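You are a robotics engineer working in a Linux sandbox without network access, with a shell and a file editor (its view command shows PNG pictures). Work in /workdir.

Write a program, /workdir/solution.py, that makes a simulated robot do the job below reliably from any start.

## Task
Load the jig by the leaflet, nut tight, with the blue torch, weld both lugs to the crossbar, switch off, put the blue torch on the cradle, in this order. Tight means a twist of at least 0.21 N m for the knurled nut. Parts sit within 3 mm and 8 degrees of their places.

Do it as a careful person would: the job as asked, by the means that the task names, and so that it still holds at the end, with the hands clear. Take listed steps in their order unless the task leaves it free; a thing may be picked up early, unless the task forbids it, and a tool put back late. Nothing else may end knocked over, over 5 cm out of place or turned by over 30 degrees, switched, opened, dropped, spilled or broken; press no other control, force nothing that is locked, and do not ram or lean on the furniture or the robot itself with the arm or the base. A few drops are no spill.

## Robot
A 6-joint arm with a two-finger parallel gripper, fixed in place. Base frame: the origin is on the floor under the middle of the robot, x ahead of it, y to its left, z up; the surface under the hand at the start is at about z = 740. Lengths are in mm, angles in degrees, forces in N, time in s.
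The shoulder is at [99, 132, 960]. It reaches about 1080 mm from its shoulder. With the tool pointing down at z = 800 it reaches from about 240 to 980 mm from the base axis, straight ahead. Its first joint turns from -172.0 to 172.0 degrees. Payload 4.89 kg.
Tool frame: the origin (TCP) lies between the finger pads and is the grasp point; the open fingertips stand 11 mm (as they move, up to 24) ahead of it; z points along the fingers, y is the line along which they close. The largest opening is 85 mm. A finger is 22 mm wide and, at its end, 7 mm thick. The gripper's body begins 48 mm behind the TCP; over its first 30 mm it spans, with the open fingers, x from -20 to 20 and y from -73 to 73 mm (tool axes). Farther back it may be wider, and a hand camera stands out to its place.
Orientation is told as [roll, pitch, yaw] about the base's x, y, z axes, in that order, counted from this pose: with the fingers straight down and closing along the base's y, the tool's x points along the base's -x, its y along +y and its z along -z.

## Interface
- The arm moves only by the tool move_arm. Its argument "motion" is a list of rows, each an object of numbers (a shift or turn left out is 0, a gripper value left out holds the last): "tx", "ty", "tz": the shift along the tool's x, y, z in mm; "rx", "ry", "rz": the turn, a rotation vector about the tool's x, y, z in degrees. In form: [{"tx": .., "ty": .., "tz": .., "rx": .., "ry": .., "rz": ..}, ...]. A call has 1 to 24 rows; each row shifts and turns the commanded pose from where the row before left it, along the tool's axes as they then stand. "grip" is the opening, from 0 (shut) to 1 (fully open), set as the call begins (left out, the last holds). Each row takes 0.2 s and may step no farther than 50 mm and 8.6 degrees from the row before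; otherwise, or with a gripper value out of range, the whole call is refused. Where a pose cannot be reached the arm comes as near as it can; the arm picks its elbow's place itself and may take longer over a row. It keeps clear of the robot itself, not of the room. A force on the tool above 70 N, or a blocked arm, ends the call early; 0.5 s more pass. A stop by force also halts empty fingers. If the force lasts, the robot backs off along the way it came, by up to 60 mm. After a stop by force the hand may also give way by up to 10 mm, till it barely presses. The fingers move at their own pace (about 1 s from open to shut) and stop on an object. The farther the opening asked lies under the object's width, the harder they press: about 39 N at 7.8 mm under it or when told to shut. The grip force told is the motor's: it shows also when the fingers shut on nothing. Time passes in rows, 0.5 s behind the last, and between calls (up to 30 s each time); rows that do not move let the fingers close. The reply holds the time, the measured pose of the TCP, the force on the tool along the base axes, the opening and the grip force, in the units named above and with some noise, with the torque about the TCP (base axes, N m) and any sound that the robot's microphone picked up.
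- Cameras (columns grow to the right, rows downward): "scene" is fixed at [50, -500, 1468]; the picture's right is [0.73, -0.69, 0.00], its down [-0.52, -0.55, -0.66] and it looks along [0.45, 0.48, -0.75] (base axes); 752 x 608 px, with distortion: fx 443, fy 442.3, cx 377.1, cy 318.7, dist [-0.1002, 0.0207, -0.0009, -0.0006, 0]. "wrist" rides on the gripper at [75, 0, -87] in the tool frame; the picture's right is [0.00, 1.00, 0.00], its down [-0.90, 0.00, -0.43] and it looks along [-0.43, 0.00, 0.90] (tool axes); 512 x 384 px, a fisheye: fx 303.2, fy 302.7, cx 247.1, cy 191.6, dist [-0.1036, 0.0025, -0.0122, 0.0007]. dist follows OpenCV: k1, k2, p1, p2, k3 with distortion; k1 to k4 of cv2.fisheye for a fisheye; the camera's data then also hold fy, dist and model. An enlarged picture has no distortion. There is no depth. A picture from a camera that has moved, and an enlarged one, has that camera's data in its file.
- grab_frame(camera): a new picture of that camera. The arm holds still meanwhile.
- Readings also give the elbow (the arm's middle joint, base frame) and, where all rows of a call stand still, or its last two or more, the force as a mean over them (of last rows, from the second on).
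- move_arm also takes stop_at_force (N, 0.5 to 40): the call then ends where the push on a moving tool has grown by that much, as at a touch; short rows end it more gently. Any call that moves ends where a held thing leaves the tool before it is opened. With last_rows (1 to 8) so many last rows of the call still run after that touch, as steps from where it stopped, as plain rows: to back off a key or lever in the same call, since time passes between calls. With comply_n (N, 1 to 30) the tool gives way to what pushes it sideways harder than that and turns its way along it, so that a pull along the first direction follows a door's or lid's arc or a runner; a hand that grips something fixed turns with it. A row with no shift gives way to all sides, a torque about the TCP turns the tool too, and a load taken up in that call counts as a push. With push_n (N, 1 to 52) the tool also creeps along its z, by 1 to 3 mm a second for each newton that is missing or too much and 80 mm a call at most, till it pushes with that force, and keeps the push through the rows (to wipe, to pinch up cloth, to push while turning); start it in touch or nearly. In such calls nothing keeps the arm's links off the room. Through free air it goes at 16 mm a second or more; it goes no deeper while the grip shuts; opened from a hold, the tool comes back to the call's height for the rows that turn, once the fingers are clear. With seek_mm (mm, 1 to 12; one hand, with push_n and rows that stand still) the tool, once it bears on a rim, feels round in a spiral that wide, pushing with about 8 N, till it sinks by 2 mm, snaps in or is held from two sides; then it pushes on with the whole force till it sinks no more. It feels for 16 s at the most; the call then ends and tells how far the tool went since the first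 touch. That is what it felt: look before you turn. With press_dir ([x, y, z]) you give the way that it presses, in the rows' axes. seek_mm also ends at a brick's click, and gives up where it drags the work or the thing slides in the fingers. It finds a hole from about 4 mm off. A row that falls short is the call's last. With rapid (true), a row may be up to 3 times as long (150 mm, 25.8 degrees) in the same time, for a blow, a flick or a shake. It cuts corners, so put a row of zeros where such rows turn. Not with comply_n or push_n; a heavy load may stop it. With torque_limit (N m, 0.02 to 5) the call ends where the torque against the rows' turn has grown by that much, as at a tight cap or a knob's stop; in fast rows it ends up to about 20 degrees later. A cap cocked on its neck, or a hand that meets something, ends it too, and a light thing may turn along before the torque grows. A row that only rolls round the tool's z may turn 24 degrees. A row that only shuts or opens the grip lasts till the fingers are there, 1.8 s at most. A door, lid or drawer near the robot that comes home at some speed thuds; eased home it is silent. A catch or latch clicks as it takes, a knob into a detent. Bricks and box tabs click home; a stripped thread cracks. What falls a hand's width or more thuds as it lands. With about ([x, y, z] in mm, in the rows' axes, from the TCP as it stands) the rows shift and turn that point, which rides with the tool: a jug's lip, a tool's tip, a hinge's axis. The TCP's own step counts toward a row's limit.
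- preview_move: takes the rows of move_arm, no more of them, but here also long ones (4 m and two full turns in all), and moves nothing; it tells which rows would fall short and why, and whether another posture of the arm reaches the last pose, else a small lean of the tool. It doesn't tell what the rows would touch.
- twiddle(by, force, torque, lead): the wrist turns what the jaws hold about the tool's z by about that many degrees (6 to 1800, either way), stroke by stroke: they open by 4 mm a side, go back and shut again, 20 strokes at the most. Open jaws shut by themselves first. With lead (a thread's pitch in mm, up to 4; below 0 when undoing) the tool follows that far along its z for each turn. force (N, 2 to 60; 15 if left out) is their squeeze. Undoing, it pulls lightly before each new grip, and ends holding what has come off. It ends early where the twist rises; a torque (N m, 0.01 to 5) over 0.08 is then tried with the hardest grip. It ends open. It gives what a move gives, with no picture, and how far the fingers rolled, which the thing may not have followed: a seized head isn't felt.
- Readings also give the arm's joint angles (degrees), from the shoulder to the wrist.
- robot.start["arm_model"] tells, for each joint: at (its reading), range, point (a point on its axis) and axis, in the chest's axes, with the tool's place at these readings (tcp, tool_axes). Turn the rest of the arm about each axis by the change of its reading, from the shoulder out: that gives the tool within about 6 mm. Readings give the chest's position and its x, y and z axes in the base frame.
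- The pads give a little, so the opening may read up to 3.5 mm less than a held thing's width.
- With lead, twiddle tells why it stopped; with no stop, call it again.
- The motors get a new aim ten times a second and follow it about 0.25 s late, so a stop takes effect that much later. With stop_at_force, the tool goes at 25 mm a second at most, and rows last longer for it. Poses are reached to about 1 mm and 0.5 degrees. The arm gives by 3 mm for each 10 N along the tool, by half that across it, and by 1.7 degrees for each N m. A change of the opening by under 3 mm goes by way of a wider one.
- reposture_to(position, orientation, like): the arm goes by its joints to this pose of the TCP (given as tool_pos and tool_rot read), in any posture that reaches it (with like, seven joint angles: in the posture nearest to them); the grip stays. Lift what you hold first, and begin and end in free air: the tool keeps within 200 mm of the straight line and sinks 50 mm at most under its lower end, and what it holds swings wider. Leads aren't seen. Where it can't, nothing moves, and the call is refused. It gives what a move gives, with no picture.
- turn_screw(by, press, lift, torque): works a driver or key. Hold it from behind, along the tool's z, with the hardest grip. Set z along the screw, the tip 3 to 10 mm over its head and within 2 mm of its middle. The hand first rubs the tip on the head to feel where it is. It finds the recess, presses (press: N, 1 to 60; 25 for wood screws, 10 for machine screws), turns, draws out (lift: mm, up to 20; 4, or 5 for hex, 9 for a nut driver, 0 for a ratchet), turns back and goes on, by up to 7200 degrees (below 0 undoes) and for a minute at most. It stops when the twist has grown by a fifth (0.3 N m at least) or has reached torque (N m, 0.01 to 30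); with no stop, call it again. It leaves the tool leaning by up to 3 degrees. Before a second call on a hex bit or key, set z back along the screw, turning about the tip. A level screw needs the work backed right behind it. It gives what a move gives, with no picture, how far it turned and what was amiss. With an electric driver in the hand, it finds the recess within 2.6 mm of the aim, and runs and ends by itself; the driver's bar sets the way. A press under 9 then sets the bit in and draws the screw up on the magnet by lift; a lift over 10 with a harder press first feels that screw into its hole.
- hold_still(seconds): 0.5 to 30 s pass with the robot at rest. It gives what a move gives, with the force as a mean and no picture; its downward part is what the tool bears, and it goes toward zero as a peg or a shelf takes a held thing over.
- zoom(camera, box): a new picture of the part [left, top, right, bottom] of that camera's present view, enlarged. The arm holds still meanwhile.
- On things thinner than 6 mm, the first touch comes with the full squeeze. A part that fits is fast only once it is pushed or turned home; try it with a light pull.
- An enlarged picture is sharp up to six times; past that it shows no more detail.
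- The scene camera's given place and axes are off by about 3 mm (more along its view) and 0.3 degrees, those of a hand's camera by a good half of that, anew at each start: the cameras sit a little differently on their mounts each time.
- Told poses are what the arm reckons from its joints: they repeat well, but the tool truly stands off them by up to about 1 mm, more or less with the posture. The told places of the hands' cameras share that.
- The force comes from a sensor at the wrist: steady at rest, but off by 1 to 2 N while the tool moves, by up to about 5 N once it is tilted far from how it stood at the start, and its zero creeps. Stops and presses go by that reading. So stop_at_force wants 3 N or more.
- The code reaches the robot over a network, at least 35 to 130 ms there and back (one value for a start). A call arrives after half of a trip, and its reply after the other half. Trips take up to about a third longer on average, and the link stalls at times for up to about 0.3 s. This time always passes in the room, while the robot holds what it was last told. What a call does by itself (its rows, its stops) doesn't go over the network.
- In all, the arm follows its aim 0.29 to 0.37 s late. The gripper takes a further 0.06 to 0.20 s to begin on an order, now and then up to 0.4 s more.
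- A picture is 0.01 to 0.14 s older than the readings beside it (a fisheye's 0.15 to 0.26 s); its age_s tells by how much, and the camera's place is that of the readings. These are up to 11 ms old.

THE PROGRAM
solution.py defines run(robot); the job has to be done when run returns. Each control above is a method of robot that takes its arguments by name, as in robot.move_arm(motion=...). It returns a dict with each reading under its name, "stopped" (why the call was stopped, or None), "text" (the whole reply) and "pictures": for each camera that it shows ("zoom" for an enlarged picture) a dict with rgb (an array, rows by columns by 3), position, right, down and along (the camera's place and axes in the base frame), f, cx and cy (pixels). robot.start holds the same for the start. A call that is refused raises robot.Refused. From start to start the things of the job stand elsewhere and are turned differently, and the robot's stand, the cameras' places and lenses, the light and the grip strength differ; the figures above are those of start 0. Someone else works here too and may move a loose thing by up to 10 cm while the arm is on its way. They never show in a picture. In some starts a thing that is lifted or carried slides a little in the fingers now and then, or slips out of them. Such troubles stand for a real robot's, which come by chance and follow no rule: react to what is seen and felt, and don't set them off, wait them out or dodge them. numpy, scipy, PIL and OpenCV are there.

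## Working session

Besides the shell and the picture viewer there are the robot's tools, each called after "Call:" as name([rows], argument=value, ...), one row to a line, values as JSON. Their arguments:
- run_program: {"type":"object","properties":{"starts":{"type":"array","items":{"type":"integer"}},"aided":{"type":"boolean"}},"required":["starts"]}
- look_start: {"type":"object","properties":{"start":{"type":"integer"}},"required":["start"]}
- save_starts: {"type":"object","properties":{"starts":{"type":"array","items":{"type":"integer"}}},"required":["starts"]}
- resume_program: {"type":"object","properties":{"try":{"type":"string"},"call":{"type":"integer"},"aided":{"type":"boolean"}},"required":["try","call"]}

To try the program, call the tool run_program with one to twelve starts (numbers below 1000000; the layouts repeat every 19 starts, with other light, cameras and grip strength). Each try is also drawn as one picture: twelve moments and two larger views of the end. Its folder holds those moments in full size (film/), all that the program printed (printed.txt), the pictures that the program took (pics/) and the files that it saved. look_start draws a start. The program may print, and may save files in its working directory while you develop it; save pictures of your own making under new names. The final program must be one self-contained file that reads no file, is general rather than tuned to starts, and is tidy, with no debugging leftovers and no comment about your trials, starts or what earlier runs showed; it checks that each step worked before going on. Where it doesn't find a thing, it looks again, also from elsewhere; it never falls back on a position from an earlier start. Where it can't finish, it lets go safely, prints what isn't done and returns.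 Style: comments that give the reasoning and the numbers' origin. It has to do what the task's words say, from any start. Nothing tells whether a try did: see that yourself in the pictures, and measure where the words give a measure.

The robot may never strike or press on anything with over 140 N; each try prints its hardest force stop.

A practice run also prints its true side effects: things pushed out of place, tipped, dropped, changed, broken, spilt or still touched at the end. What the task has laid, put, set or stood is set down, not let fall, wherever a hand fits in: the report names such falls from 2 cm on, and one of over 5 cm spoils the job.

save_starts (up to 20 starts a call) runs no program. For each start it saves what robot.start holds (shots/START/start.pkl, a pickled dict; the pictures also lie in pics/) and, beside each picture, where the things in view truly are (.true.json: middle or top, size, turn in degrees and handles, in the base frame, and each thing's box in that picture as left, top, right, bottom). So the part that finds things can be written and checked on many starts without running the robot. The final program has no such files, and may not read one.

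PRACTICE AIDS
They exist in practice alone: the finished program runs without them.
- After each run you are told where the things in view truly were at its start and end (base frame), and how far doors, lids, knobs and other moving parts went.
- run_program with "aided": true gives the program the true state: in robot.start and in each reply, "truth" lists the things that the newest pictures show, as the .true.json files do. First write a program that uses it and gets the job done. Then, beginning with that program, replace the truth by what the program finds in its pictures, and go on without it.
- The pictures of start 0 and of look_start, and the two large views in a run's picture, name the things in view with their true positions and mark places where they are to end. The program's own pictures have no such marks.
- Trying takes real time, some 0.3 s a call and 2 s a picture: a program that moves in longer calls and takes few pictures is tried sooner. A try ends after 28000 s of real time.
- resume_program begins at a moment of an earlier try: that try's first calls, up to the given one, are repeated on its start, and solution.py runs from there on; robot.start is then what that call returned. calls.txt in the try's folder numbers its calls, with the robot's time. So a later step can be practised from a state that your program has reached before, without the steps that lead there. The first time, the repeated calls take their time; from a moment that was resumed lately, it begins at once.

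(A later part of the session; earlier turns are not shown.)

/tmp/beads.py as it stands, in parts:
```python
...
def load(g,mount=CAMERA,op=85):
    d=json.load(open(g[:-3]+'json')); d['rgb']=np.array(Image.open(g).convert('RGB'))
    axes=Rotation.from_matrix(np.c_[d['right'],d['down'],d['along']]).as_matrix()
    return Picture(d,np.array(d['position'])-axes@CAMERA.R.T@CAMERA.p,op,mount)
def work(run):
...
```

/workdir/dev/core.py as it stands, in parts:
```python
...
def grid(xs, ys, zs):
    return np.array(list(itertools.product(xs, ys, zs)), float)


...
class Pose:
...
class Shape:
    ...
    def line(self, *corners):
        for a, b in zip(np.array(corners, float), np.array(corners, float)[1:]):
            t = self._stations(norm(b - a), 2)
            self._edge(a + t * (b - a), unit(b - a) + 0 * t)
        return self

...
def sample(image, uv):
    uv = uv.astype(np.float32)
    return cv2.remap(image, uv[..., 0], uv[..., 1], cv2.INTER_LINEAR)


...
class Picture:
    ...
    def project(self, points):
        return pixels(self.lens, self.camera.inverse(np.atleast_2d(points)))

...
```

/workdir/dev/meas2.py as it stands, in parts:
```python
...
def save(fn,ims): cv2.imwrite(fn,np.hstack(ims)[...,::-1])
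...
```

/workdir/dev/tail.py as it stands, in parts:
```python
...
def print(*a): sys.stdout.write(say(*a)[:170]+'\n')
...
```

View /tmp/c.png

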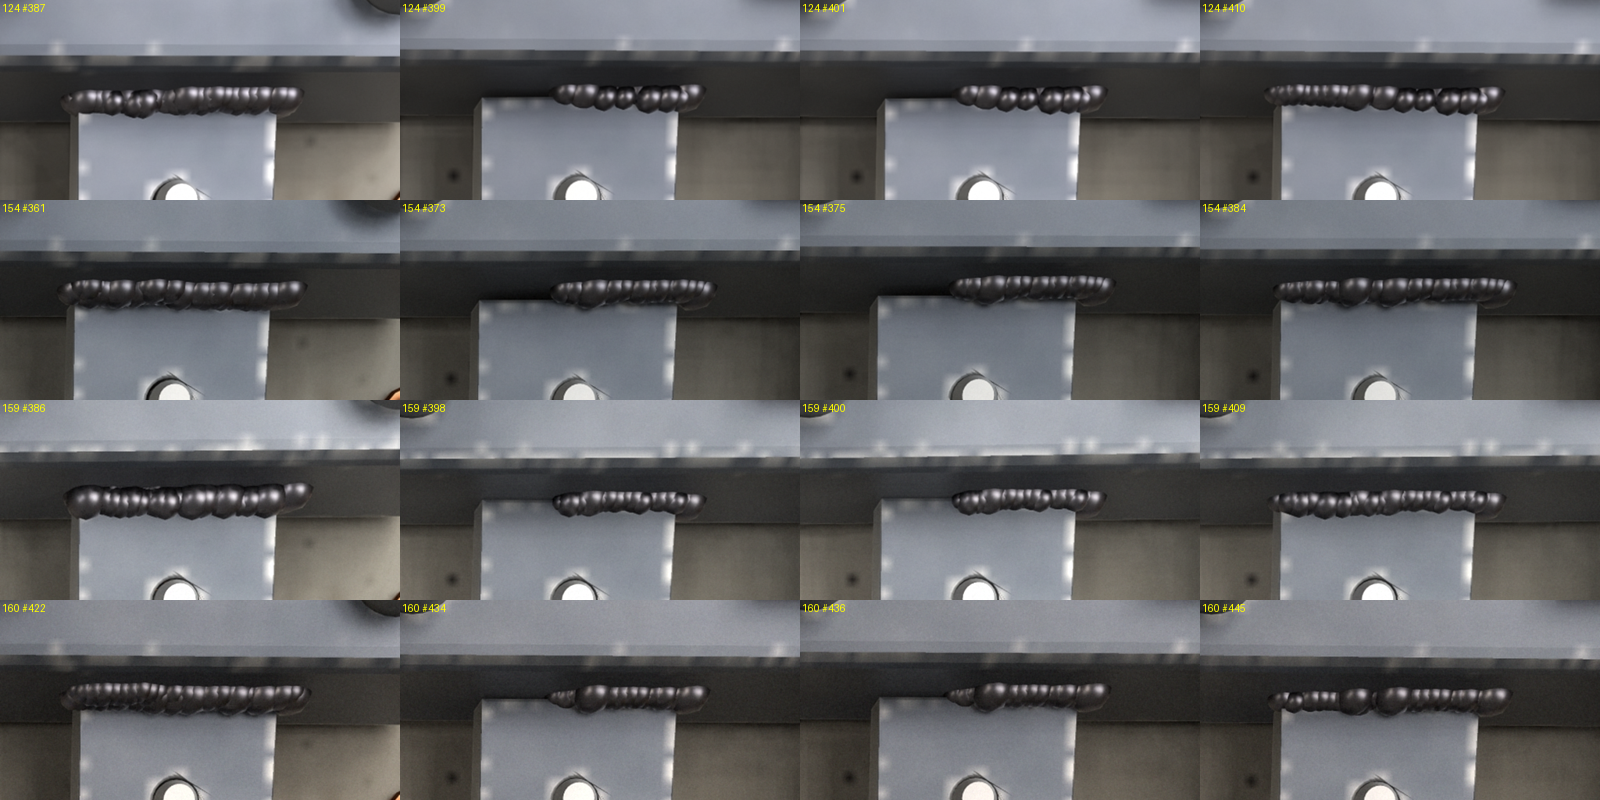

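```bash
cd /workdir && cat > /tmp/pos.py <<'E'
import sys,pickle,glob; sys.path.insert(0,'/workdir/dev'); sys.path.insert(0,'/tmp')
from core import *
from beads import load,work
from PIL import Image,ImageDraw
np.set_printoptions(precision=1,suppress=True,linewidth=200,floatmode='fixed')
R=pickle.load(open('/tmp/beads.pkl','rb')); N=[work(r) for r in sorted(glob.glob('/workdir/runs/039_*'))]
vs=np.arange(-6,5,0.125)
def pos(a,b,seam):
    out=[]
    for lo,hi in ((-19,-5),(7,19)):
        pts=seam(grid(np.arange(lo,hi,0.25),vs,[0])); 
        A,B=(np.log(sample(p.rgb,p.project(pts).reshape(-1,len(vs),2)).mean(2)+15) for p in (a,b))
        edge=vs[np.argmin(np.gradient(cv2.GaussianBlur(A.mean(0)[None],(0,0),2)[0]))]
        r=np.abs(np.exp(B)-cv2.GaussianBlur(np.exp(B),(0,0),sigmaX=1,sigmaY=6)).mean(0)**2
        out+= [(r*vs).sum()/r.sum()]
    return out+[edge]
T=[]; ims=[]
for run,j,m,out in R+N:
    jig,mount=Pose(*j),Pose(*m); row=[]
    for mid in (45,-45):
        g=[g for k,g in out if k==mid]
        if len(g)>1:
            a,b,seam=load(g[0],mount,30),load(g[-1],mount,30),jig@Pose((mid,-20,28)); row+=pos(a,b,seam)
            if any(k in run for k in ('039_','154','135')):
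                pts=seam(grid(np.arange(-26,26,1/10),np.arange(6,-6,-1/10),[0])); im=Image.fromarray(np.ascontiguousarray(sample(b.rgb,b.project(pts).reshape(520,-1,2)).transpose(1,0,2)))
                d=ImageDraw.Draw(im); d.text((30,0),run[-12:],fill='yellow'); d.line((0,60,20,60),fill='red'); d.line((500,60,520,60),fill='red'); ims.append(im)
    if len(row)==6:
        T.append(row)
        if any(k in run for k in ('039_','154','135','123','142','161','1024','160','124','159')): print(run[-13:],np.array(row))
T=np.array(T[:-4]); G=T[:,[0,1,3,4]].ravel(); print('old glint percentiles',np.percentile(G,[2,10,25,50,75,90,98]),'edge',np.percentile(T[:,[2,5]],[5,50,95]))
W=Image.new('RGB',(1050,124*((len(ims)+1)//2)))
for k,im in enumerate(ims): W.paste(im,(525*(k%2),124*(k//2)))
W.save('/tmp/c.png')
E
python3 /tmp/pos.py; grep -E "^\[.*(torch \[|cal )" runs/039_*/log.txt | cut -c10-110 | grep -v hand | awk 'NR%7<4'
```

```text
/033_start123 [-1.4 -0.3 -1.1 -1.5 -1.1 -0.6]
/033_start124 [ 0.3 -1.7 -0.5 -0.3  0.5 -0.2]
036_start1024 [-0.2 -2.2 -1.5 -0.3 -0.0 -1.2]
/037_start135 [ 0.8 -1.8 -1.2 -0.2  0.5 -1.5]
/037_start142 [-0.9 -1.2 -1.1 -0.8 -0.9 -1.2]
/038_start154 [ 1.2  1.4 -0.6  0.6  1.3 -0.2]
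/038_start159 [-1.2  0.3 -0.5 -2.5 -3.5 -0.4]
/038_start160 [ 1.4  0.9 -0.9  0.0  1.2 -1.1]
/038_start161 [-0.7 -0.3 -1.2 -1.1 -1.7 -0.8]
/039_start124 [-0.7  0.4 -1.4  0.9 -1.0 -0.9]
/039_start154 [ 2.0  1.6 -0.6  1.7  2.3 -0.4]
/039_start159 [-0.9 -0.8 -0.9 -1.1 -0.1 -0.2]
/039_start160 [ 1.6  0.9 -0.5 -0.9 -0.2 -0.9]
old glint percentiles [-2.6 -1.8 -1.4 -0.7  0.1  0.5  1.3] edge [-1.4 -0.9  0.0]
start124/log.txt:[8 t18] cal [473.3 -232.3 756.1] -45.1 [-0.0 -0.1 0.8] 0.99
start124/log.txt:[350 t801] torch [210.5 -330.4  79.5] [-0.2 -0.3 0.0]
start124/log.txt:[358 t815] torch [210.5 -330.4  79.2] [-0.0 -0.2 -0.1]
start154/log.txt:[8 t18] cal [509.8 -479.9 754.2] -44.7 [0.2 -0.5 1.8] 0.98
start154/log.txt:[324 t1026] torch [208.9 -331.6  79.5] [-0.7 -0.7 -0.5]
start154/log.txt:[332 t1039] torch [209.0 -331.5  79.1] [-0.6 -0.5 -0.5]
start154/log.txt:[395 t1155] torch [210.6 -331.5  77.6] [-0.2 0.2 -0.2]
start159/log.txt:[349 t810] torch [209.2 -331.6  80.0] [-0.1 -0.1 -0.0]
start159/log.txt:[357 t824] torch [209.1 -332.1  80.9] [-0.0 0.0 -0.1]
start159/log.txt:[420 t938] torch [209.2 -330.4  79.4] [-0.1 0.1 -0.2]
start159/log.txt:[428 t952] torch [209.3 -330.5  78.8] [-0.2 0.1 -0.2]
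start160/log.txt:[393 t880] torch [209.5 -331.7  78.1] [-0.1 -0.5 0.0]
start160/log.txt:[456 t993] torch [209.6 -330.5  78.5] [0.0 0.2 0.4]
start160/log.txt:[464 t1007] torch [209.7 -330.8  77.7] [-0.1 0.4 0.3]
start160/log.txt:[482 t1040] torch [210.8 -331.9  76.5] [0.3 0.4 -0.1]
```

View /tmp/c.png

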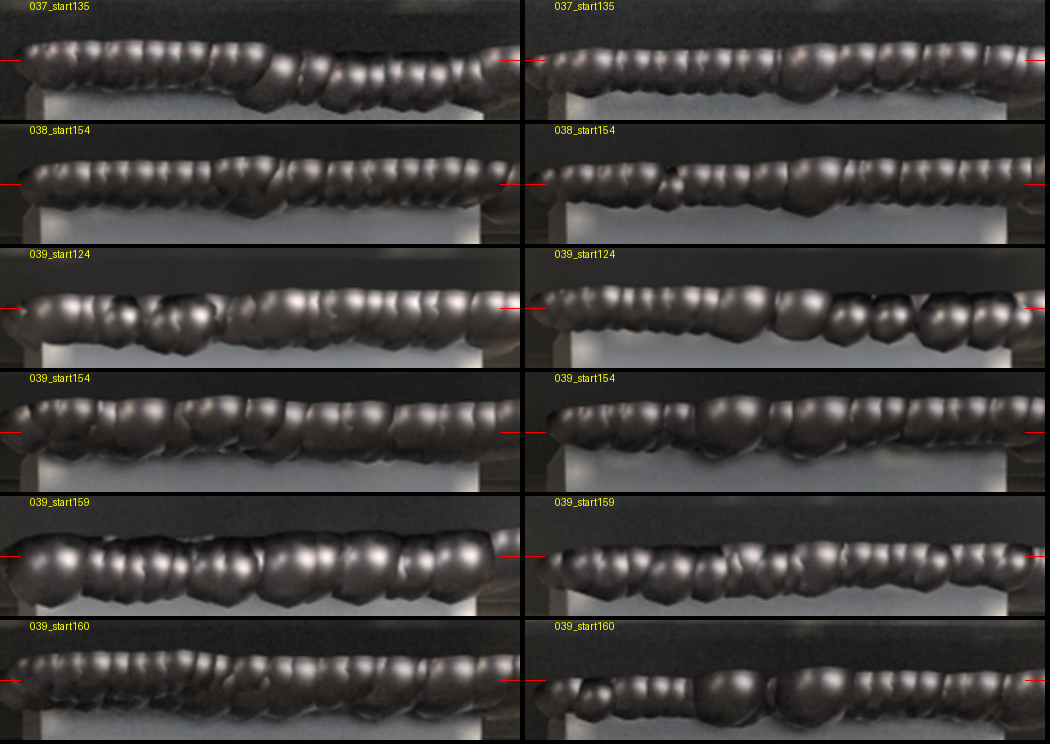

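```bash
cd /workdir; ls dev dev/src; wc -l dev/src/*; cat dev/src/6*.py
```

```text
dev:
build.py
cal.pkl
cal.py
collect.py
core.py
data.py
dbg.py
drop.py
drop2.py
drops.py
ed.py
ev_close.py
ev_close.sh
ev_novel.py
ev_plan.py
ev_show.py
ev_survey.py
jigs.pkl
lay.py
lib0.py
lib1.py
m3.py
meas.py
meas2.py
mont.py
resume.py
solution_025.py
solution_033.py
solution_034.py
src
src_v017
src_v019
src_v021
src_v024
src_v028
src_v032
src_v034
stats.py
tail.py
viz.py
weldtest.py
x_drag.py

dev/src:
1_geometry.py
2_shapes.py
3_vision.py
4_search.py
5_arm.py
6_plan.py
7_job.py
  219 dev/src/1_geometry.py
  237 dev/src/2_shapes.py
  191 dev/src/3_vision.py
  331 dev/src/4_search.py
  118 dev/src/5_arm.py
  242 dev/src/6_plan.py
  642 dev/src/7_job.py
 1980 total


# ---------------------------------------------------------------- planning

CRUISE = TABLE + 105  # nothing that moves across the table hangs lower: a pin on the jig stands 91 high
SIGHT = turn(Y * -11) @ Z  # a line of sight in the tool's frame, midway between the fingers and the picture's top


def lowest(tool, points):
    balls = tool(HAND_BALLS[:, :3])[:, 2] - HAND_BALLS[:, 3]
    return min(tool(points)[:, 2].min(), balls.min())


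def clearance(tool, points, room):
    """How far the arm and these points of the tool's frame keep from everything; -inf if out of reach."""
    joints = posture(tool)
    if joints is None:
        return -math.inf
    centres = np.vstack([tool(HAND_BALLS[:, :3]), joints[2]])
    radii = np.r_[HAND_BALLS[:, 3], [65] * len(joints[2])]
    gaps = np.minimum(room.distance(centres, 90), centres[:, 2] - TABLE) - radii
    gap = min(lowest(tool, points) - TABLE, gaps.min())
    return gap if gap < 0 else min(gap, room.distance(tool(points)).min())


def way_out(tool, points, room):
    """The least gap on the way from a pose up to cruising height, and its end.

    Straight up is best; beside tall things and at the end of the arm's reach a slanting way is taken.
    """
    rise, best = CRUISE - lowest(tool, points), (-math.inf, tool)
    if rise < 2:
        return 20, tool
    for slant in [Z] + ring(0.5, 1) + ring(1.2, 1):
        top = tool.shifted(rise * slant)
        gap = posture(top) and min(clearance(pose, points, room) for pose in between(tool, top, 12)[::-1])
        if gap and gap > best[0] + 2:
            best = (gap, top)
        if best[0] > 4:
            break
    return best


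def route(start, target, points, room):
    """Rows from start across to the target: as low as is clear, and drawn in where the reach ends."""
    def above(tool, z, pull):
        return Pose(np.r_[tool.p[:2] - pull * unit(tool.p[:2]), max(z, tool.p[2])], tool.R)

    turning = between(start, Pose(start.p, target.R), 40)
    safe = CRUISE + max(tool.p[2] - lowest(tool, points) for tool in [start] + turning)
    best = (-math.inf, None)
    for rise, pull in itertools.product((0, 40, 90, 160, 260), (0, 60, 160)):
        z = max(safe, min(start.p[2], target.p[2])) + rise
        stops = [start, above(start, z, pull), above(target, z, pull), target]
        legs = [between(a, b, 40) if norm(a.p - b.p) + norm(turn_of(a.R @ b.R.T)) > 1 else []
                for a, b in zip(stops, stops[1:])]
        # The ends were checked when they were chosen; the way across has to keep well clear.
        gap = min([clearance(tool, points, room) + 8 for tool in legs[0] + legs[2] + legs[1][-1:]]
                  + [clearance(tool, points, room) for tool in legs[1][:-1]] + [20])
        if gap > best[0]:
            best = (gap, (legs[0] + legs[1] + legs[2])[:-1] + [target])
        if gap >= 10:
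            break
    if best[0] < 3:
        raise Upset("no clear way for the arm")
    return best[1]


def cheapest(options, extra):
    """The option with the least sum of its own cost and a dearer one, worked out only as far as needed."""
    best = (math.inf, None)
    for cost, option in sorted(options, key=lambda o: o[0]):
        if cost >= best[0]:
            break
        total = cost + extra(option)
        if total < best[0]:
            best = (total, option)
    return best


def wrist_cost(tool, last=0.0):
    """For turning the last joint from `last` or near its ends, and for folding the arm tightly or near the mast."""
    joints = posture(tool)
    if joints is None or abs(joints[1]) > 155 or joints[3] < 3:
        return math.inf
    folded = max(0, 310 - norm((joints[2][0] - BASE)[:2]), 25 - joints[3])
    return abs(joints[1] - last) / 600 + (max(0, abs(joints[1]) - 110) / 60) ** 2 + (folded / 25) ** 2


def lean_cost(tool):
    lean = angle(tool.axis, -Z)
    return math.inf if lean > 62 else (lean / 40) ** 2 + (tool.R[2, 1] / 0.3) ** 2


def raised(tool, rise):
    """The tool's pose so much higher, the steepest way that lies in the plane of its pads."""
    closing = tool.R[:, 1]
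    way = Z - closing[2] * closing
    return tool.shifted(rise * way / way[2])


def crowding(tool, openings, room, rise):
    """The cost of the hand standing there, going up by `rise` and on from there: infinite if it touches."""
    wide = hand_points(max(openings))
    if any(clearance(tool, hand_points(opening), room) < 1.5 for opening in openings):
        return math.inf
    gap = min(clearance(raised(tool, up), wide, room) for up in np.linspace(7, rise, 4))
    if gap >= 2:
        gap = min(gap, way_out(raised(tool, rise), wide, room)[0])
    return math.inf if gap < 2 else (max(0, 8 - gap) / 4) ** 2


def headroom(part, grip, pose):
    """How far the hand has to rise from this grip to be clear of the part."""
    return pose(part.body)[:, 2].max() + 8 - (pose @ grip)(hand_points(part.width + 8))[:, 2].min()


def viewpoint(point, yaw, pitch, distance, side=0):
    """The tool's pose from which the camera sees a point from that far, and `side` degrees from straight ahead."""
    R = tool_down(yaw, pitch)
    return Pose(point - distance * R @ turn(X * side) @ SIGHT - R @ CAMERA.p, R)


def stereo_views(points, distance, room, last):
    """Two poses from which the camera sees these points from 32 degrees apart, with little in between."""
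    def blocking(pair):
        if min(clearance(tool, hand_points(85), room) for tool in pair) < 12:
            return math.inf
        return 3 * sum(room.hide(points, (tool @ CAMERA).p).mean() for tool in pair)

    centre, options = (points.min(0) + points.max(0)) / 2, []
    for yaw, pitch in itertools.product(range(0, 360, 30), (-5, 10, -20, -35)):
        pair = [viewpoint(centre, yaw, pitch, distance, side) for side in (16, -16)]
        options.append((sum(wrist_cost(tool, last) for tool in pair) + abs(pitch + 5) / 100, pair))
    pair = cheapest(options, blocking)[1]
    if pair is None:
        raise Upset("no place to look from")
    return pair


@functools.lru_cache(None)
def grips(part):
    """Ways to grip a part, as (cost, the tool in the part's frame); the pads close along the part's y."""
    found, tip, own = [], fingertip(part.width), Solids([(part, Pose())])
    yaws, pitches = ([0], np.arange(-120, 121, 7.5)) if part.round else ((0, 180), (0, 10, -10, 20, -20))
    for yaw, pitch, (rank, bite) in itertools.product(yaws, pitches, enumerate(part.bites)):
        for deeper in (0, -2, 2, 5) if abs(pitch) > 20 else [0]:
            R = tool_down(yaw, pitch)
            tool = Pose(bite - (tip - deeper) * R[:, 2], R)
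            x, _, z = tool.inverse(part.flank).T
            share = min(1.0, ((abs(x) < 11) & (z < tip) & (z > tip - 37)).sum() / part.full)
            if share > 0.35 and own.distance(tool(hand_points(part.width + 4))).min() > 1.9:
                found.append((3 * (1 - share) ** 2 + 0.04 * rank, tool))
    if part is BAR:  # a square tube that lies on its side can be gripped just the same
        found += [(cost, Pose(R=turn(X * roll)) @ tool) for cost, tool in found for roll in (90, -90)]
    return found


def spins(part):
    return [Pose(R=turn(Z * a)) for a in range(0, 360, 15)] if part.round else [Pose()]


def pick_options(part, pose, last):
    """Grips on a part where it is, as (cost, (the part's pose, the grip, the opening to come with))."""
    corners = grid((-11, 11), [0], [fingertip(part.width)])
    for start, (cost, grip) in itertools.product([pose @ spin for spin in spins(part)], grips(part)):
        tool = start @ grip
        cost += lean_cost(tool)
        if cost < math.inf and tool(corners)[:, 2].min() > TABLE + 1.4:
            cost += wrist_cost(tool, last)
            for play, tight in ((16, 0), (8, 0.8)):
                yield cost + tight, (start, grip, part.width + play)


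def plan_place(part, grip, goals, room):
    """The cost and the pose of the best way to have a part in this grip at one of the goals."""
    options = [(lean_cost(goal @ grip) + wrist_cost(goal @ grip), goal) for goal in goals
               if goal.R[2] @ grip.axis < -0.45]
    openings = (part.width, part.width + 8)
    return cheapest(options, lambda goal: crowding(goal @ grip, openings, room, headroom(part, grip, goal)))


def resting(part, spot, R):
    """The pose of a part, turned by R, that rests on a spot."""
    return Pose(spot - Z * (part.body @ R[2]).min(), R)


def alike(part, pose):
    return [pose @ spin @ Pose(R=like) for spin in spins(part) for like in part.likes]


Plan = collections.namedtuple("Plan", "cost start grip opening goal")


def plan_carry(part, pose, goals, room, last):
    """A grip that is clear both where the part is and at one of the goals, or None. `last`: the last joint now."""
    placing = functools.lru_cache(None)(lambda grip: plan_place(part, grip, goals, room))

    def rest_of_cost(option):
        start, grip, opening = option
        cost = crowding(start @ grip, (part.width, opening), room, headroom(part, grip, start))
        return cost if cost == math.inf else cost + placing(grip)[0]

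    cost, option = cheapest(pick_options(part, pose, last), rest_of_cost)
    return option and Plan(cost, *option, placing(option[1])[1])


def clear_sweep(options, room):
    """The cheapest of some (cost, (tool, shift)) in which the shut fingers are clear at both ends; or None."""
    return cheapest(options, lambda o: sum(crowding(tool, [0], room, 20) for tool in (o[0], o[0].shifted(o[1]))))[1]


def plan_topple(part, pose, room):
    """Where the shut fingers can stand beside a flat part that is on edge, and the shift that pushes its top over."""
    body, options = pose(part.body), []
    for side, yaw in itertools.product((1, -1), (90, -90)):
        way = side * unit(pose.axis * (1, 1, 0))
        tool = Pose(np.r_[(pose.p - 17 * way)[:2], body[:, 2].max() - 9 + fingertip(0)], tool_down(heading(way) + yaw))
        free = room.distance(body + 20 * way + 3 * Z).min()
        # The near face rises as the part tips; fingers that didn't rise with it would jam it.
        options.append((wrist_cost(tool) - free, (tool, 24 * way + 10 * Z)))
    return clear_sweep(options, room)


def plan_drag(part, pose, room, favoured):
    """Where the shut fingers can bear on a part's top, and a 30 mm shift that brings it to more room; or None.

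    A shift along its bore is preferred, as that doesn't set a round part rolling.
    """
    body, own, tools = pose(part.body), Solids([(part, pose)]), []
    for aim, yaw in itertools.product(pose(part.bites), range(0, 360, 30)):
        above = Pose(np.r_[aim[:2], body[:, 2].max() + fingertip(0)], tool_down(yaw))
        lower = (above.shifted(-down * Z) for down in range(0, 40, 2))
        tools += itertools.islice((tool for tool in lower if own.distance(tool(hand_points(0))).min() < 2), 1)
    options = []
    for shift in ring(30, 0, 12):
        # Lifted by 3 it shows what would block the part; lifted by 10, what would block the fingers beside it.
        free = sum(min(lift, room.distance(body + share * shift + lift * Z).min())
                   for lift in (3, 10) for share in (0.3, 0.6, 1))
        cost = angle(shift, favoured) / 130 - free / 9 - 2 * abs(unit(shift) @ pose.axis)
        options += [(cost + wrist_cost(tool) + norm((tool.p - pose.p)[:2]) / 30, (tool, shift)) for tool in tools]
    return clear_sweep(options, room)
```

```bash
cd /workdir; sed -n 1,330p dev/src/7_job.py
```

```text
# ---------------------------------------------------------------- the job

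FIRM = 15  # a push at which a move that should be free is broken off, if it may rub a little
SEATED = 2.5  # how near to its place a part has to come; the job allows 3


class Workshop:
    """What the robot knows of the room, and how it moves and looks in it."""

    def __init__(self, robot):
        self.robot, self.arm = robot, Arm(robot)
        self.jig = None
        self.fixed = []  # (shape, pose) of the jig, the furniture and the parts loaded so far
        self.loose = []  # (part, pose) of those still lying about
        self.vacated = []  # where parts have been picked up
        self.mirages = []  # where a survey saw a part that a close look didn't bear out
        self.bumps = []  # (shape, pose) of where the fingertips met something unseen in this step
        self.held = None  # (shape, the tool in its frame)
        self.drags = 0
        self.overviews = {}  # the first survey from each set of places
        self.stale = True  # whether the loose parts have to be looked for before the next step

    def others(self, *without):
        return [thing for thing in self.fixed + self.loose + self.bumps if thing not in without]

    def last_joint(self):
        return self.arm.reading["joint angles"][-1]

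    def hand(self, *openings):
        """Points of the hand at these openings, or as it is, and of what it holds, in the tool's frame."""
        points = [hand_points(width) for width in {min(85, round(w)) for w in openings or [self.arm.opening]}]
        if self.held:
            shape, grip = self.held
            points.append(grip.inverse(shape.body))
        return np.vstack(points)

    def check(self, stop=None):
        """After a move: is the load still in the fingers, and did the move get to its end?"""
        if self.held and (self.arm.opening < 5 or "left the tool" in (self.arm.reading["stopped"] or "")):
            name, self.held = self.held[0].name, None
            self.arm.grip(self.arm.opening + 8)  # the fingers may have shut on its guide instead
            raise Lost(f"the {name} slipped out of the fingers")
        if stop:
            raise Upset(stop)

    def rise(self):
        """Up to cruising height."""
        top = way_out(self.arm.pose, self.hand(), Solids(self.others()))[1]
        if norm(top.p - self.arm.pose.p) > 2:
            self.check(self.arm.feel(top, FIRM, 10))

    def travel(self, target, opening=None, down=True, rest=0):
        """Up, across and, slowly and ready to stop at a touch, down to the target."""
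        self.rise()
        openings, grip = [self.arm.opening], {}
        if opening is not None:
            openings, grip = openings + [opening], {"grip": opening / 85}
        room = Solids(self.others())
        top = way_out(target, self.hand(openings[-1]), room)[1]
        self.check(self.arm.follow(route(self.arm.pose, top, self.hand(*openings), room), rest, **grip))
        if down and top is not target:
            self.check(self.arm.follow(between(top, target, 10), rest, stop_at_force=TOUCH))

    def look(self, point, yaw, pitch, distance, half):
        """A picture of a point; where the view is out of reach, the camera looks out to it from nearer the robot."""
        room = Solids(self.others())
        for less in range(0, 45, 5):
            tool = viewpoint(point, yaw, pitch - less, distance)
            if clearance(tool, hand_points(85), room) > 12 and wrist_cost(tool) < math.inf:
                self.travel(tool, 85, rest=2)
                return self.arm.picture(point, half)
        return None

    def close_up(self, shape, pose, others):
        """Two near pictures of a thing, from different sides."""
        points = pose(shape.points)
        half = max(50, shape.radius + 15)
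        views = stereo_views(points[::len(points) // 40 + 1], max(240, 2.2 * half), Solids(others), self.last_joint())
        pictures = []
        for tool in sorted(views, key=lambda tool: norm(tool.p - self.arm.pose.p)):
            self.travel(tool, 85, rest=2)
            pictures.append(self.arm.picture((points.min(0) + points.max(0)) / 2, half))
        return pictures

    def seat(self, part, goal, *without):
        """Where a part truly sits on its guide, and how sure that is."""
        others, slack = self.others(*without), (1, 1, 3, 1, 1, 0.1 if part.round else 3)
        pictures = self.close_up(part, goal, others)
        tries = [fit(part, goal.shifted(Z * up), pictures, others, slack) for up in (0, -8, 6, 12, 20, 30)]
        return max(tries, key=lambda t: t[1] - 0.003 * norm(t[0].p - goal.p))

    def glimpses(self):
        """The pictures of the start, then more from a sweep round the robot."""
        for camera in ("wrist", "scene"):
            yield Picture(self.robot.start["pictures"][camera])
        begin = heading(self.arm.pose.p)
        for step in (0, 35, -35, 70, -70, 105, -105):
            azimuth = begin - math.copysign(1, begin) * step
            tool = Pose(turn(Z * azimuth) @ vec(560, 0, TABLE + 340), tool_down(azimuth))
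            if posture(tool):
                self.travel(tool, rest=2)
                yield Picture(self.robot.grab_frame(camera="wrist")["pictures"]["wrist"])

    def find_jig(self):
        """Find the jig, and learn from it how the hand camera truly sits."""
        for rough in filter(None, map(spot_jig, self.glimpses())):
            for skew in (0, 15):
                self.fixed, facing = [(JIG, rough)], heading(rough.R[:, 0]) + skew
                views = ((-90, 10), (0, 10), (90, 10), (0, -20))
                pictures = [self.look(rough.p, facing + yaw, pitch, 300, 140) for yaw, pitch in views]
                pictures = [picture for picture in pictures if picture]
                jig, mount, score = calibrate(JIG, rough, pictures, CAMERA)
                if score > 0.8 and len(pictures) >= 3:
                    self.jig, self.arm.mount, self.fixed = jig, mount, [(JIG, jig)]
                    return True
        raise GiveUp("the jig wasn't found")

    def seems(self, part, pose):
        """Whether a part only seems to be there: the jig's label and the cradle's foot have the look of brass."""
        yellow = Solids([(Shape().block((-112, 40, 0), (10, 28, 40)), self.jig),
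                         (Shape().block((0, 0, -90), (75, 36, 40)), dict(self.fixed)[CRADLE])])
        return ((part in (NUT, SPACER) and yellow.distance(pose.p)[0] < 0)
                or any(part is seen and norm(pose.p - place.p) < 10 for seen, place in self.mirages))

    def missing(self):
        return [part for part in PARTS if sum(shape is part for shape, _ in self.fixed + self.loose) < part.count]

    def adopt(self, sighted, least):
        """Note the best of some (score, part, pose) as loose parts, so far as they are missing and don't overlap."""
        for score, part, pose in sorted(sighted, key=lambda s: -s[0]):
            if (score > least and part in self.missing() and not self.seems(part, pose)
                    and not known_already(part, pose, self.loose)
                    and Solids(self.loose).distance(pose(part.body)).min() > -3
                    and all(norm(pose.p - place.p) > 8 for _, place in self.loose)):
                self.loose.append((part, squared(part, pose)))

    def survey(self, du, dv):
        """Look over the whole table; (du, dv) shifts the places looked from."""
        # The pictures are 340 wide on the table and overlap by a third.
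        lanes = [self.jig((u + du, v * side + dv, -16))
                 for u, side in ((-35, 1), (195, -1)) for v in range(-460, 461, 230)]
        if norm(lanes[-1] - self.arm.pose.p) < norm(lanes[0] - self.arm.pose.p):
            lanes.reverse()
        pictures = [self.look(point, heading(self.jig.R[:, 0]), 10, 430, 170) for point in lanes]
        return Overview([picture for picture in pictures if picture], self.jig((90, 0, 0)), (310, 700), self.jig.R)

    def track_down(self, part, goal, before, now):
        """Look closely for a lost part: on its guide, then at what has turned up between two like surveys."""
        if part in self.missing():
            with contextlib.suppress(Upset):
                # One that has dropped onto its guide is taken up like any other, and set down properly.
                pose, score = self.seat(part, goal)
                self.adopt([(score, part, pose)], 0.52)
        known = [thing for thing in self.fixed + self.loose + self.vacated if thing[0] in (LEAFLET, *PARTS)]
        for spot in itertools.islice(novelties(before, now, known), 5):
            if part in self.missing():
                with contextlib.suppress(Upset):
                    pictures = self.close_up(part, Pose(spot), self.others())
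                    pose, score = pinpoint(part, Pose(spot), pictures, self.others())
                    if score > 0.52:
                        self.mirages = [thing for thing in self.mirages if norm(thing[1].p - pose.p) > 10]
                        self.adopt([(score, part, pose)], 0)

    def find_parts(self, overview, needed, goal, before):
        """Look for the parts where they were, then at what has changed, then everywhere."""
        again = []
        for part, pose in self.loose + self.vacated:
            score, pose = confirm(part, pose, overview.pictures, self.fixed)
            again.append((score, part, pose))
        self.loose = []
        self.adopt(again, 0.45)
        if before:
            self.track_down(needed, goal, before, overview)
        for count in (8, 24):
            # The floors are the table and the boards or the jig.
            self.adopt(again + [found for part in self.missing() for found in candidates(
                part, [overview], self.others(), count if part.round else count // 2, part.rests, (0, 15))], 0.38)

    def take_stock(self, needed, goal):
        """Survey till all is found; after two surveys it is enough to have found the part needed next."""
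        for attempt, shift in enumerate(((0, 0), (40, 115), (-50, -70), (70, 40), (-20, 160))):
            overview, before = self.survey(*shift), self.overviews.get(shift)
            self.overviews.setdefault(shift, overview)
            if CRADLE not in dict(self.fixed):
                self.fixed = find_fixtures(overview, self.jig) or self.fixed
            if CRADLE in dict(self.fixed):
                self.find_parts(overview, needed, goal, before)
            overview.layers.clear()
            if not self.missing() or (attempt and needed in dict(self.loose)):
                self.stale = False
                return
            if attempt == 2:
                self.mirages = []
        raise GiveUp(f"no {needed.name} was found")

    def free_places(self, part, R, room):
        """Poses of a part, turned by R, on the table with room for the fingers; the nearest to the jig first."""
        spots = sorted(grid(range(-60, 181, 40), range(-480, 481, 30), [-16]), key=norm)
        poses = [resting(part, self.jig(spot), R) for spot in spots]
        return [pose for pose in poses if room.distance(pose(part.body), 40).min() > (20 if part is BAR else 35)]

    def release(self, opening, up):
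        self.held = None
        self.arm.grip(opening)
        self.check(self.arm.feel(raised(self.arm.pose, up), FIRM))

    def seen_grip(self, shape, grip):
        """How a picture shows a thing to sit in the fingers, where it is expected in this grip."""
        expected = self.arm.pose @ grip.inverse
        picture = self.arm.picture(expected(shape.points).mean(0), shape.radius + 20)
        pose, score = in_fingers(shape, expected, picture, self.others())
        if score < 0.35:
            raise Upset(f"the {shape.name} doesn't sit in the fingers as it should")
        return pose.inverse @ picture.tool


class Loader(Workshop):
    """Takes parts from where they lie to where they belong."""

    def examine(self, thing):
        """Take a close look at a loose part. Returns its new entry and the pictures."""
        part, guess = thing
        pictures = self.close_up(part, guess, self.others(thing))
        pose, score = pinpoint(part, guess, pictures, self.others(thing))
        self.loose.remove(thing)
        if score < 0.45:
            self.mirages.append(thing)
            raise Lost(f"the {part.name} isn't where it was seen")
        self.loose.append((part, pose))
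        return self.loose[-1], pictures

    def plan(self, thing, goals, *without):
        return plan_carry(*thing, goals, Solids(self.others(thing, *without)), self.last_joint())

    def plan_aside(self, thing, goal=None):
        """A plan to set a part down on a free spot of the table; with a goal, so that it can go there next."""
        part, pose = thing
        room = Solids(self.others(thing))
        rest = part.rests[0]
        if part.round and pose.axis[2] < 0.2:
            rest = part.rests[1]  # upside down, it takes two quarter turns, with a rest on its side in between
        elif part is BAR and pose.axis[2] < 0.7:
            rest = turn(X * 35)  # the hand can't roll it all the way, but set on its edge past 45 degrees it tips over
        yaws = [0] if part.round and rest[2, 2] > 0.9 else range(0, 360, 45)
        free = [self.free_places(part, turn(Z * yaw) @ rest, room)[:32:8] for yaw in yaws]
        for places in itertools.zip_longest(*free):
            plans = []
            for there in filter(None, places):
                plan = self.plan(thing, alike(part, there))
                onward = plan and goal and plan_carry(part, there, alike(part, goal), room, 0)
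                if onward or (plan and not goal):
                    plans.append((plan.cost + (onward.cost if onward else 0), plan))
            if plans:
                return min(plans, key=lambda option: option[0])[1]
        return None

    def pick(self, thing, pictures, plan):
        part, others = thing[0], self.others(thing)
        up = headroom(part, plan.grip, plan.start)
        self.travel(raised(plan.start @ plan.grip, up), plan.opening, rest=2)
        # A last look from just above: the part may have been moved while the arm was on its way.
        pictures = pictures + [self.arm.picture(plan.start.p, part.radius + 20)]
        slack = (2, 2, 0.5, 0.5, 0.5, 0.1 if part.round else 2)
        pose, score = fit(part, plan.start, pictures, others, slack, reaches=(1.5, 0.8))
        self.loose.remove(thing)
        if any(seen.score(pose) < min(0.4, 0.65 * score) for seen in sightings(part, pose, pictures[-1:], others)):
            raise Lost(f"the {part.name} has been moved")
        tool = pose @ plan.grip
        self.loose.append((part, squared(part, pose)))
        self.check(self.arm.move(raised(tool, up)))
        if norm(self.arm.pose.p - raised(tool, up).p) > 8:
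            raise Upset(f"the arm falls short of the {part.name}")
        if self.arm.feel(tool, step=4) and norm(self.arm.pose.p - tool.p) > 2.5:
            # It isn't known which finger met it, so the next grip keeps off the places of both.
            for side in (1, -1):
                spot = vec(0, side * (plan.opening / 2 + 3.5), fingertip(plan.opening) + 2)
                self.bumps.append((Shape().block(spot, (11, 3.5, 2)), self.arm.pose))
            self.arm.feel(raised(self.arm.pose, up), FIRM)
            raise Upset(f"the fingers met something on the way to the {part.name}")
        self.arm.grip(0)
        self.vacated.append(self.loose.pop())
        self.bumps = []
        if not -4 < self.arm.opening - part.width < 2:
            self.release(plan.opening, up)
            raise Lost(f"the fingers didn't close on the {part.name}")
        self.held = part, plan.grip @ Pose(tool.inverse(self.arm.pose.p) * (1, 0, 1))
        self.check(self.arm.feel(raised(tool, up), FIRM, 4))

    def put(self, goal, depth):
        """Lower the held part over its guide till it sits, and let go. Where it misses, try round about."""
        part = self.held[0]
        # A lug passes the crossbar's top edge 2.5 mm off, and comes in sideways just over its peg.
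        aside = self.jig.R @ vec(0, -2.5, 0) if part is LUG else vec(0, 0, 0)
        # The first shifted try is away from the crossbar.
        misses = np.array(ring(0.9, 0, 4) + ring(1.7, 0, 6)) @ (self.jig.R @ turn(Z * -90)).T
        for attempt, miss in enumerate([vec(0, 0, 0)] * 2 + list(misses)):
            if not miss.any():
                self.travel((goal @ self.held[1]).shifted(Z * (depth + 5) + aside), down=False, rest=2)
                self.held = part, self.seen_grip(*self.held)
            tool = (goal @ self.held[1]).shifted(miss)
            if clearance(tool, hand_points(part.width), Solids(self.others())) < 0:
                raise Upset(f"the {part.name} has shifted too far in the fingers")
            over = tool.shifted(Z * (depth + 3))
            if not (self.arm.feel(over.shifted(aside), step=8) or self.arm.move(over)):
                stop = self.arm.feel(tool.shifted(-3 * Z), 8, max(2, (depth + 7) / 23))
                if not stop and norm(self.arm.pose.p - tool.p) > 5:
                    self.check(f"the arm falls short of the {part.name}'s place")
            self.check()
            if SEATED < self.arm.pose.p[2] - tool.p[2] < depth - 6:
                self.ease_home(tool)
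            here = self.arm.pose.p
            # A part that stops again, well onto its guide, may only hang lower in the fingers than it seemed to.
            if here[2] - tool.p[2] < (min(7, depth - 7) if attempt else SEATED):
                return self.release(part.width + 8, headroom(part, self.held[1], goal))
            self.check(self.arm.feel(Pose(np.r_[here[:2], max(over.p[2], here[2] + 3)], tool.R), FIRM))
        raise Upset(f"the {part.name} won't go to its place")

    def ease_home(self, tool):
        """Work a part that binds on its guide farther down, giving way sideways."""
        for _ in range(3):
            here = self.arm.pose
            self.arm.move(here.shifted(Z * (tool.p[2] - 2 - here.p[2])), 1.5, stop_at_force=16, comply_n=2.5)
            self.check()
            if self.arm.pose.p[2] - tool.p[2] < SEATED or here.p[2] - self.arm.pose.p[2] < 1:
                return

    def lay(self, pose):
        """Lower the held part till it touches the table, and let go."""
```

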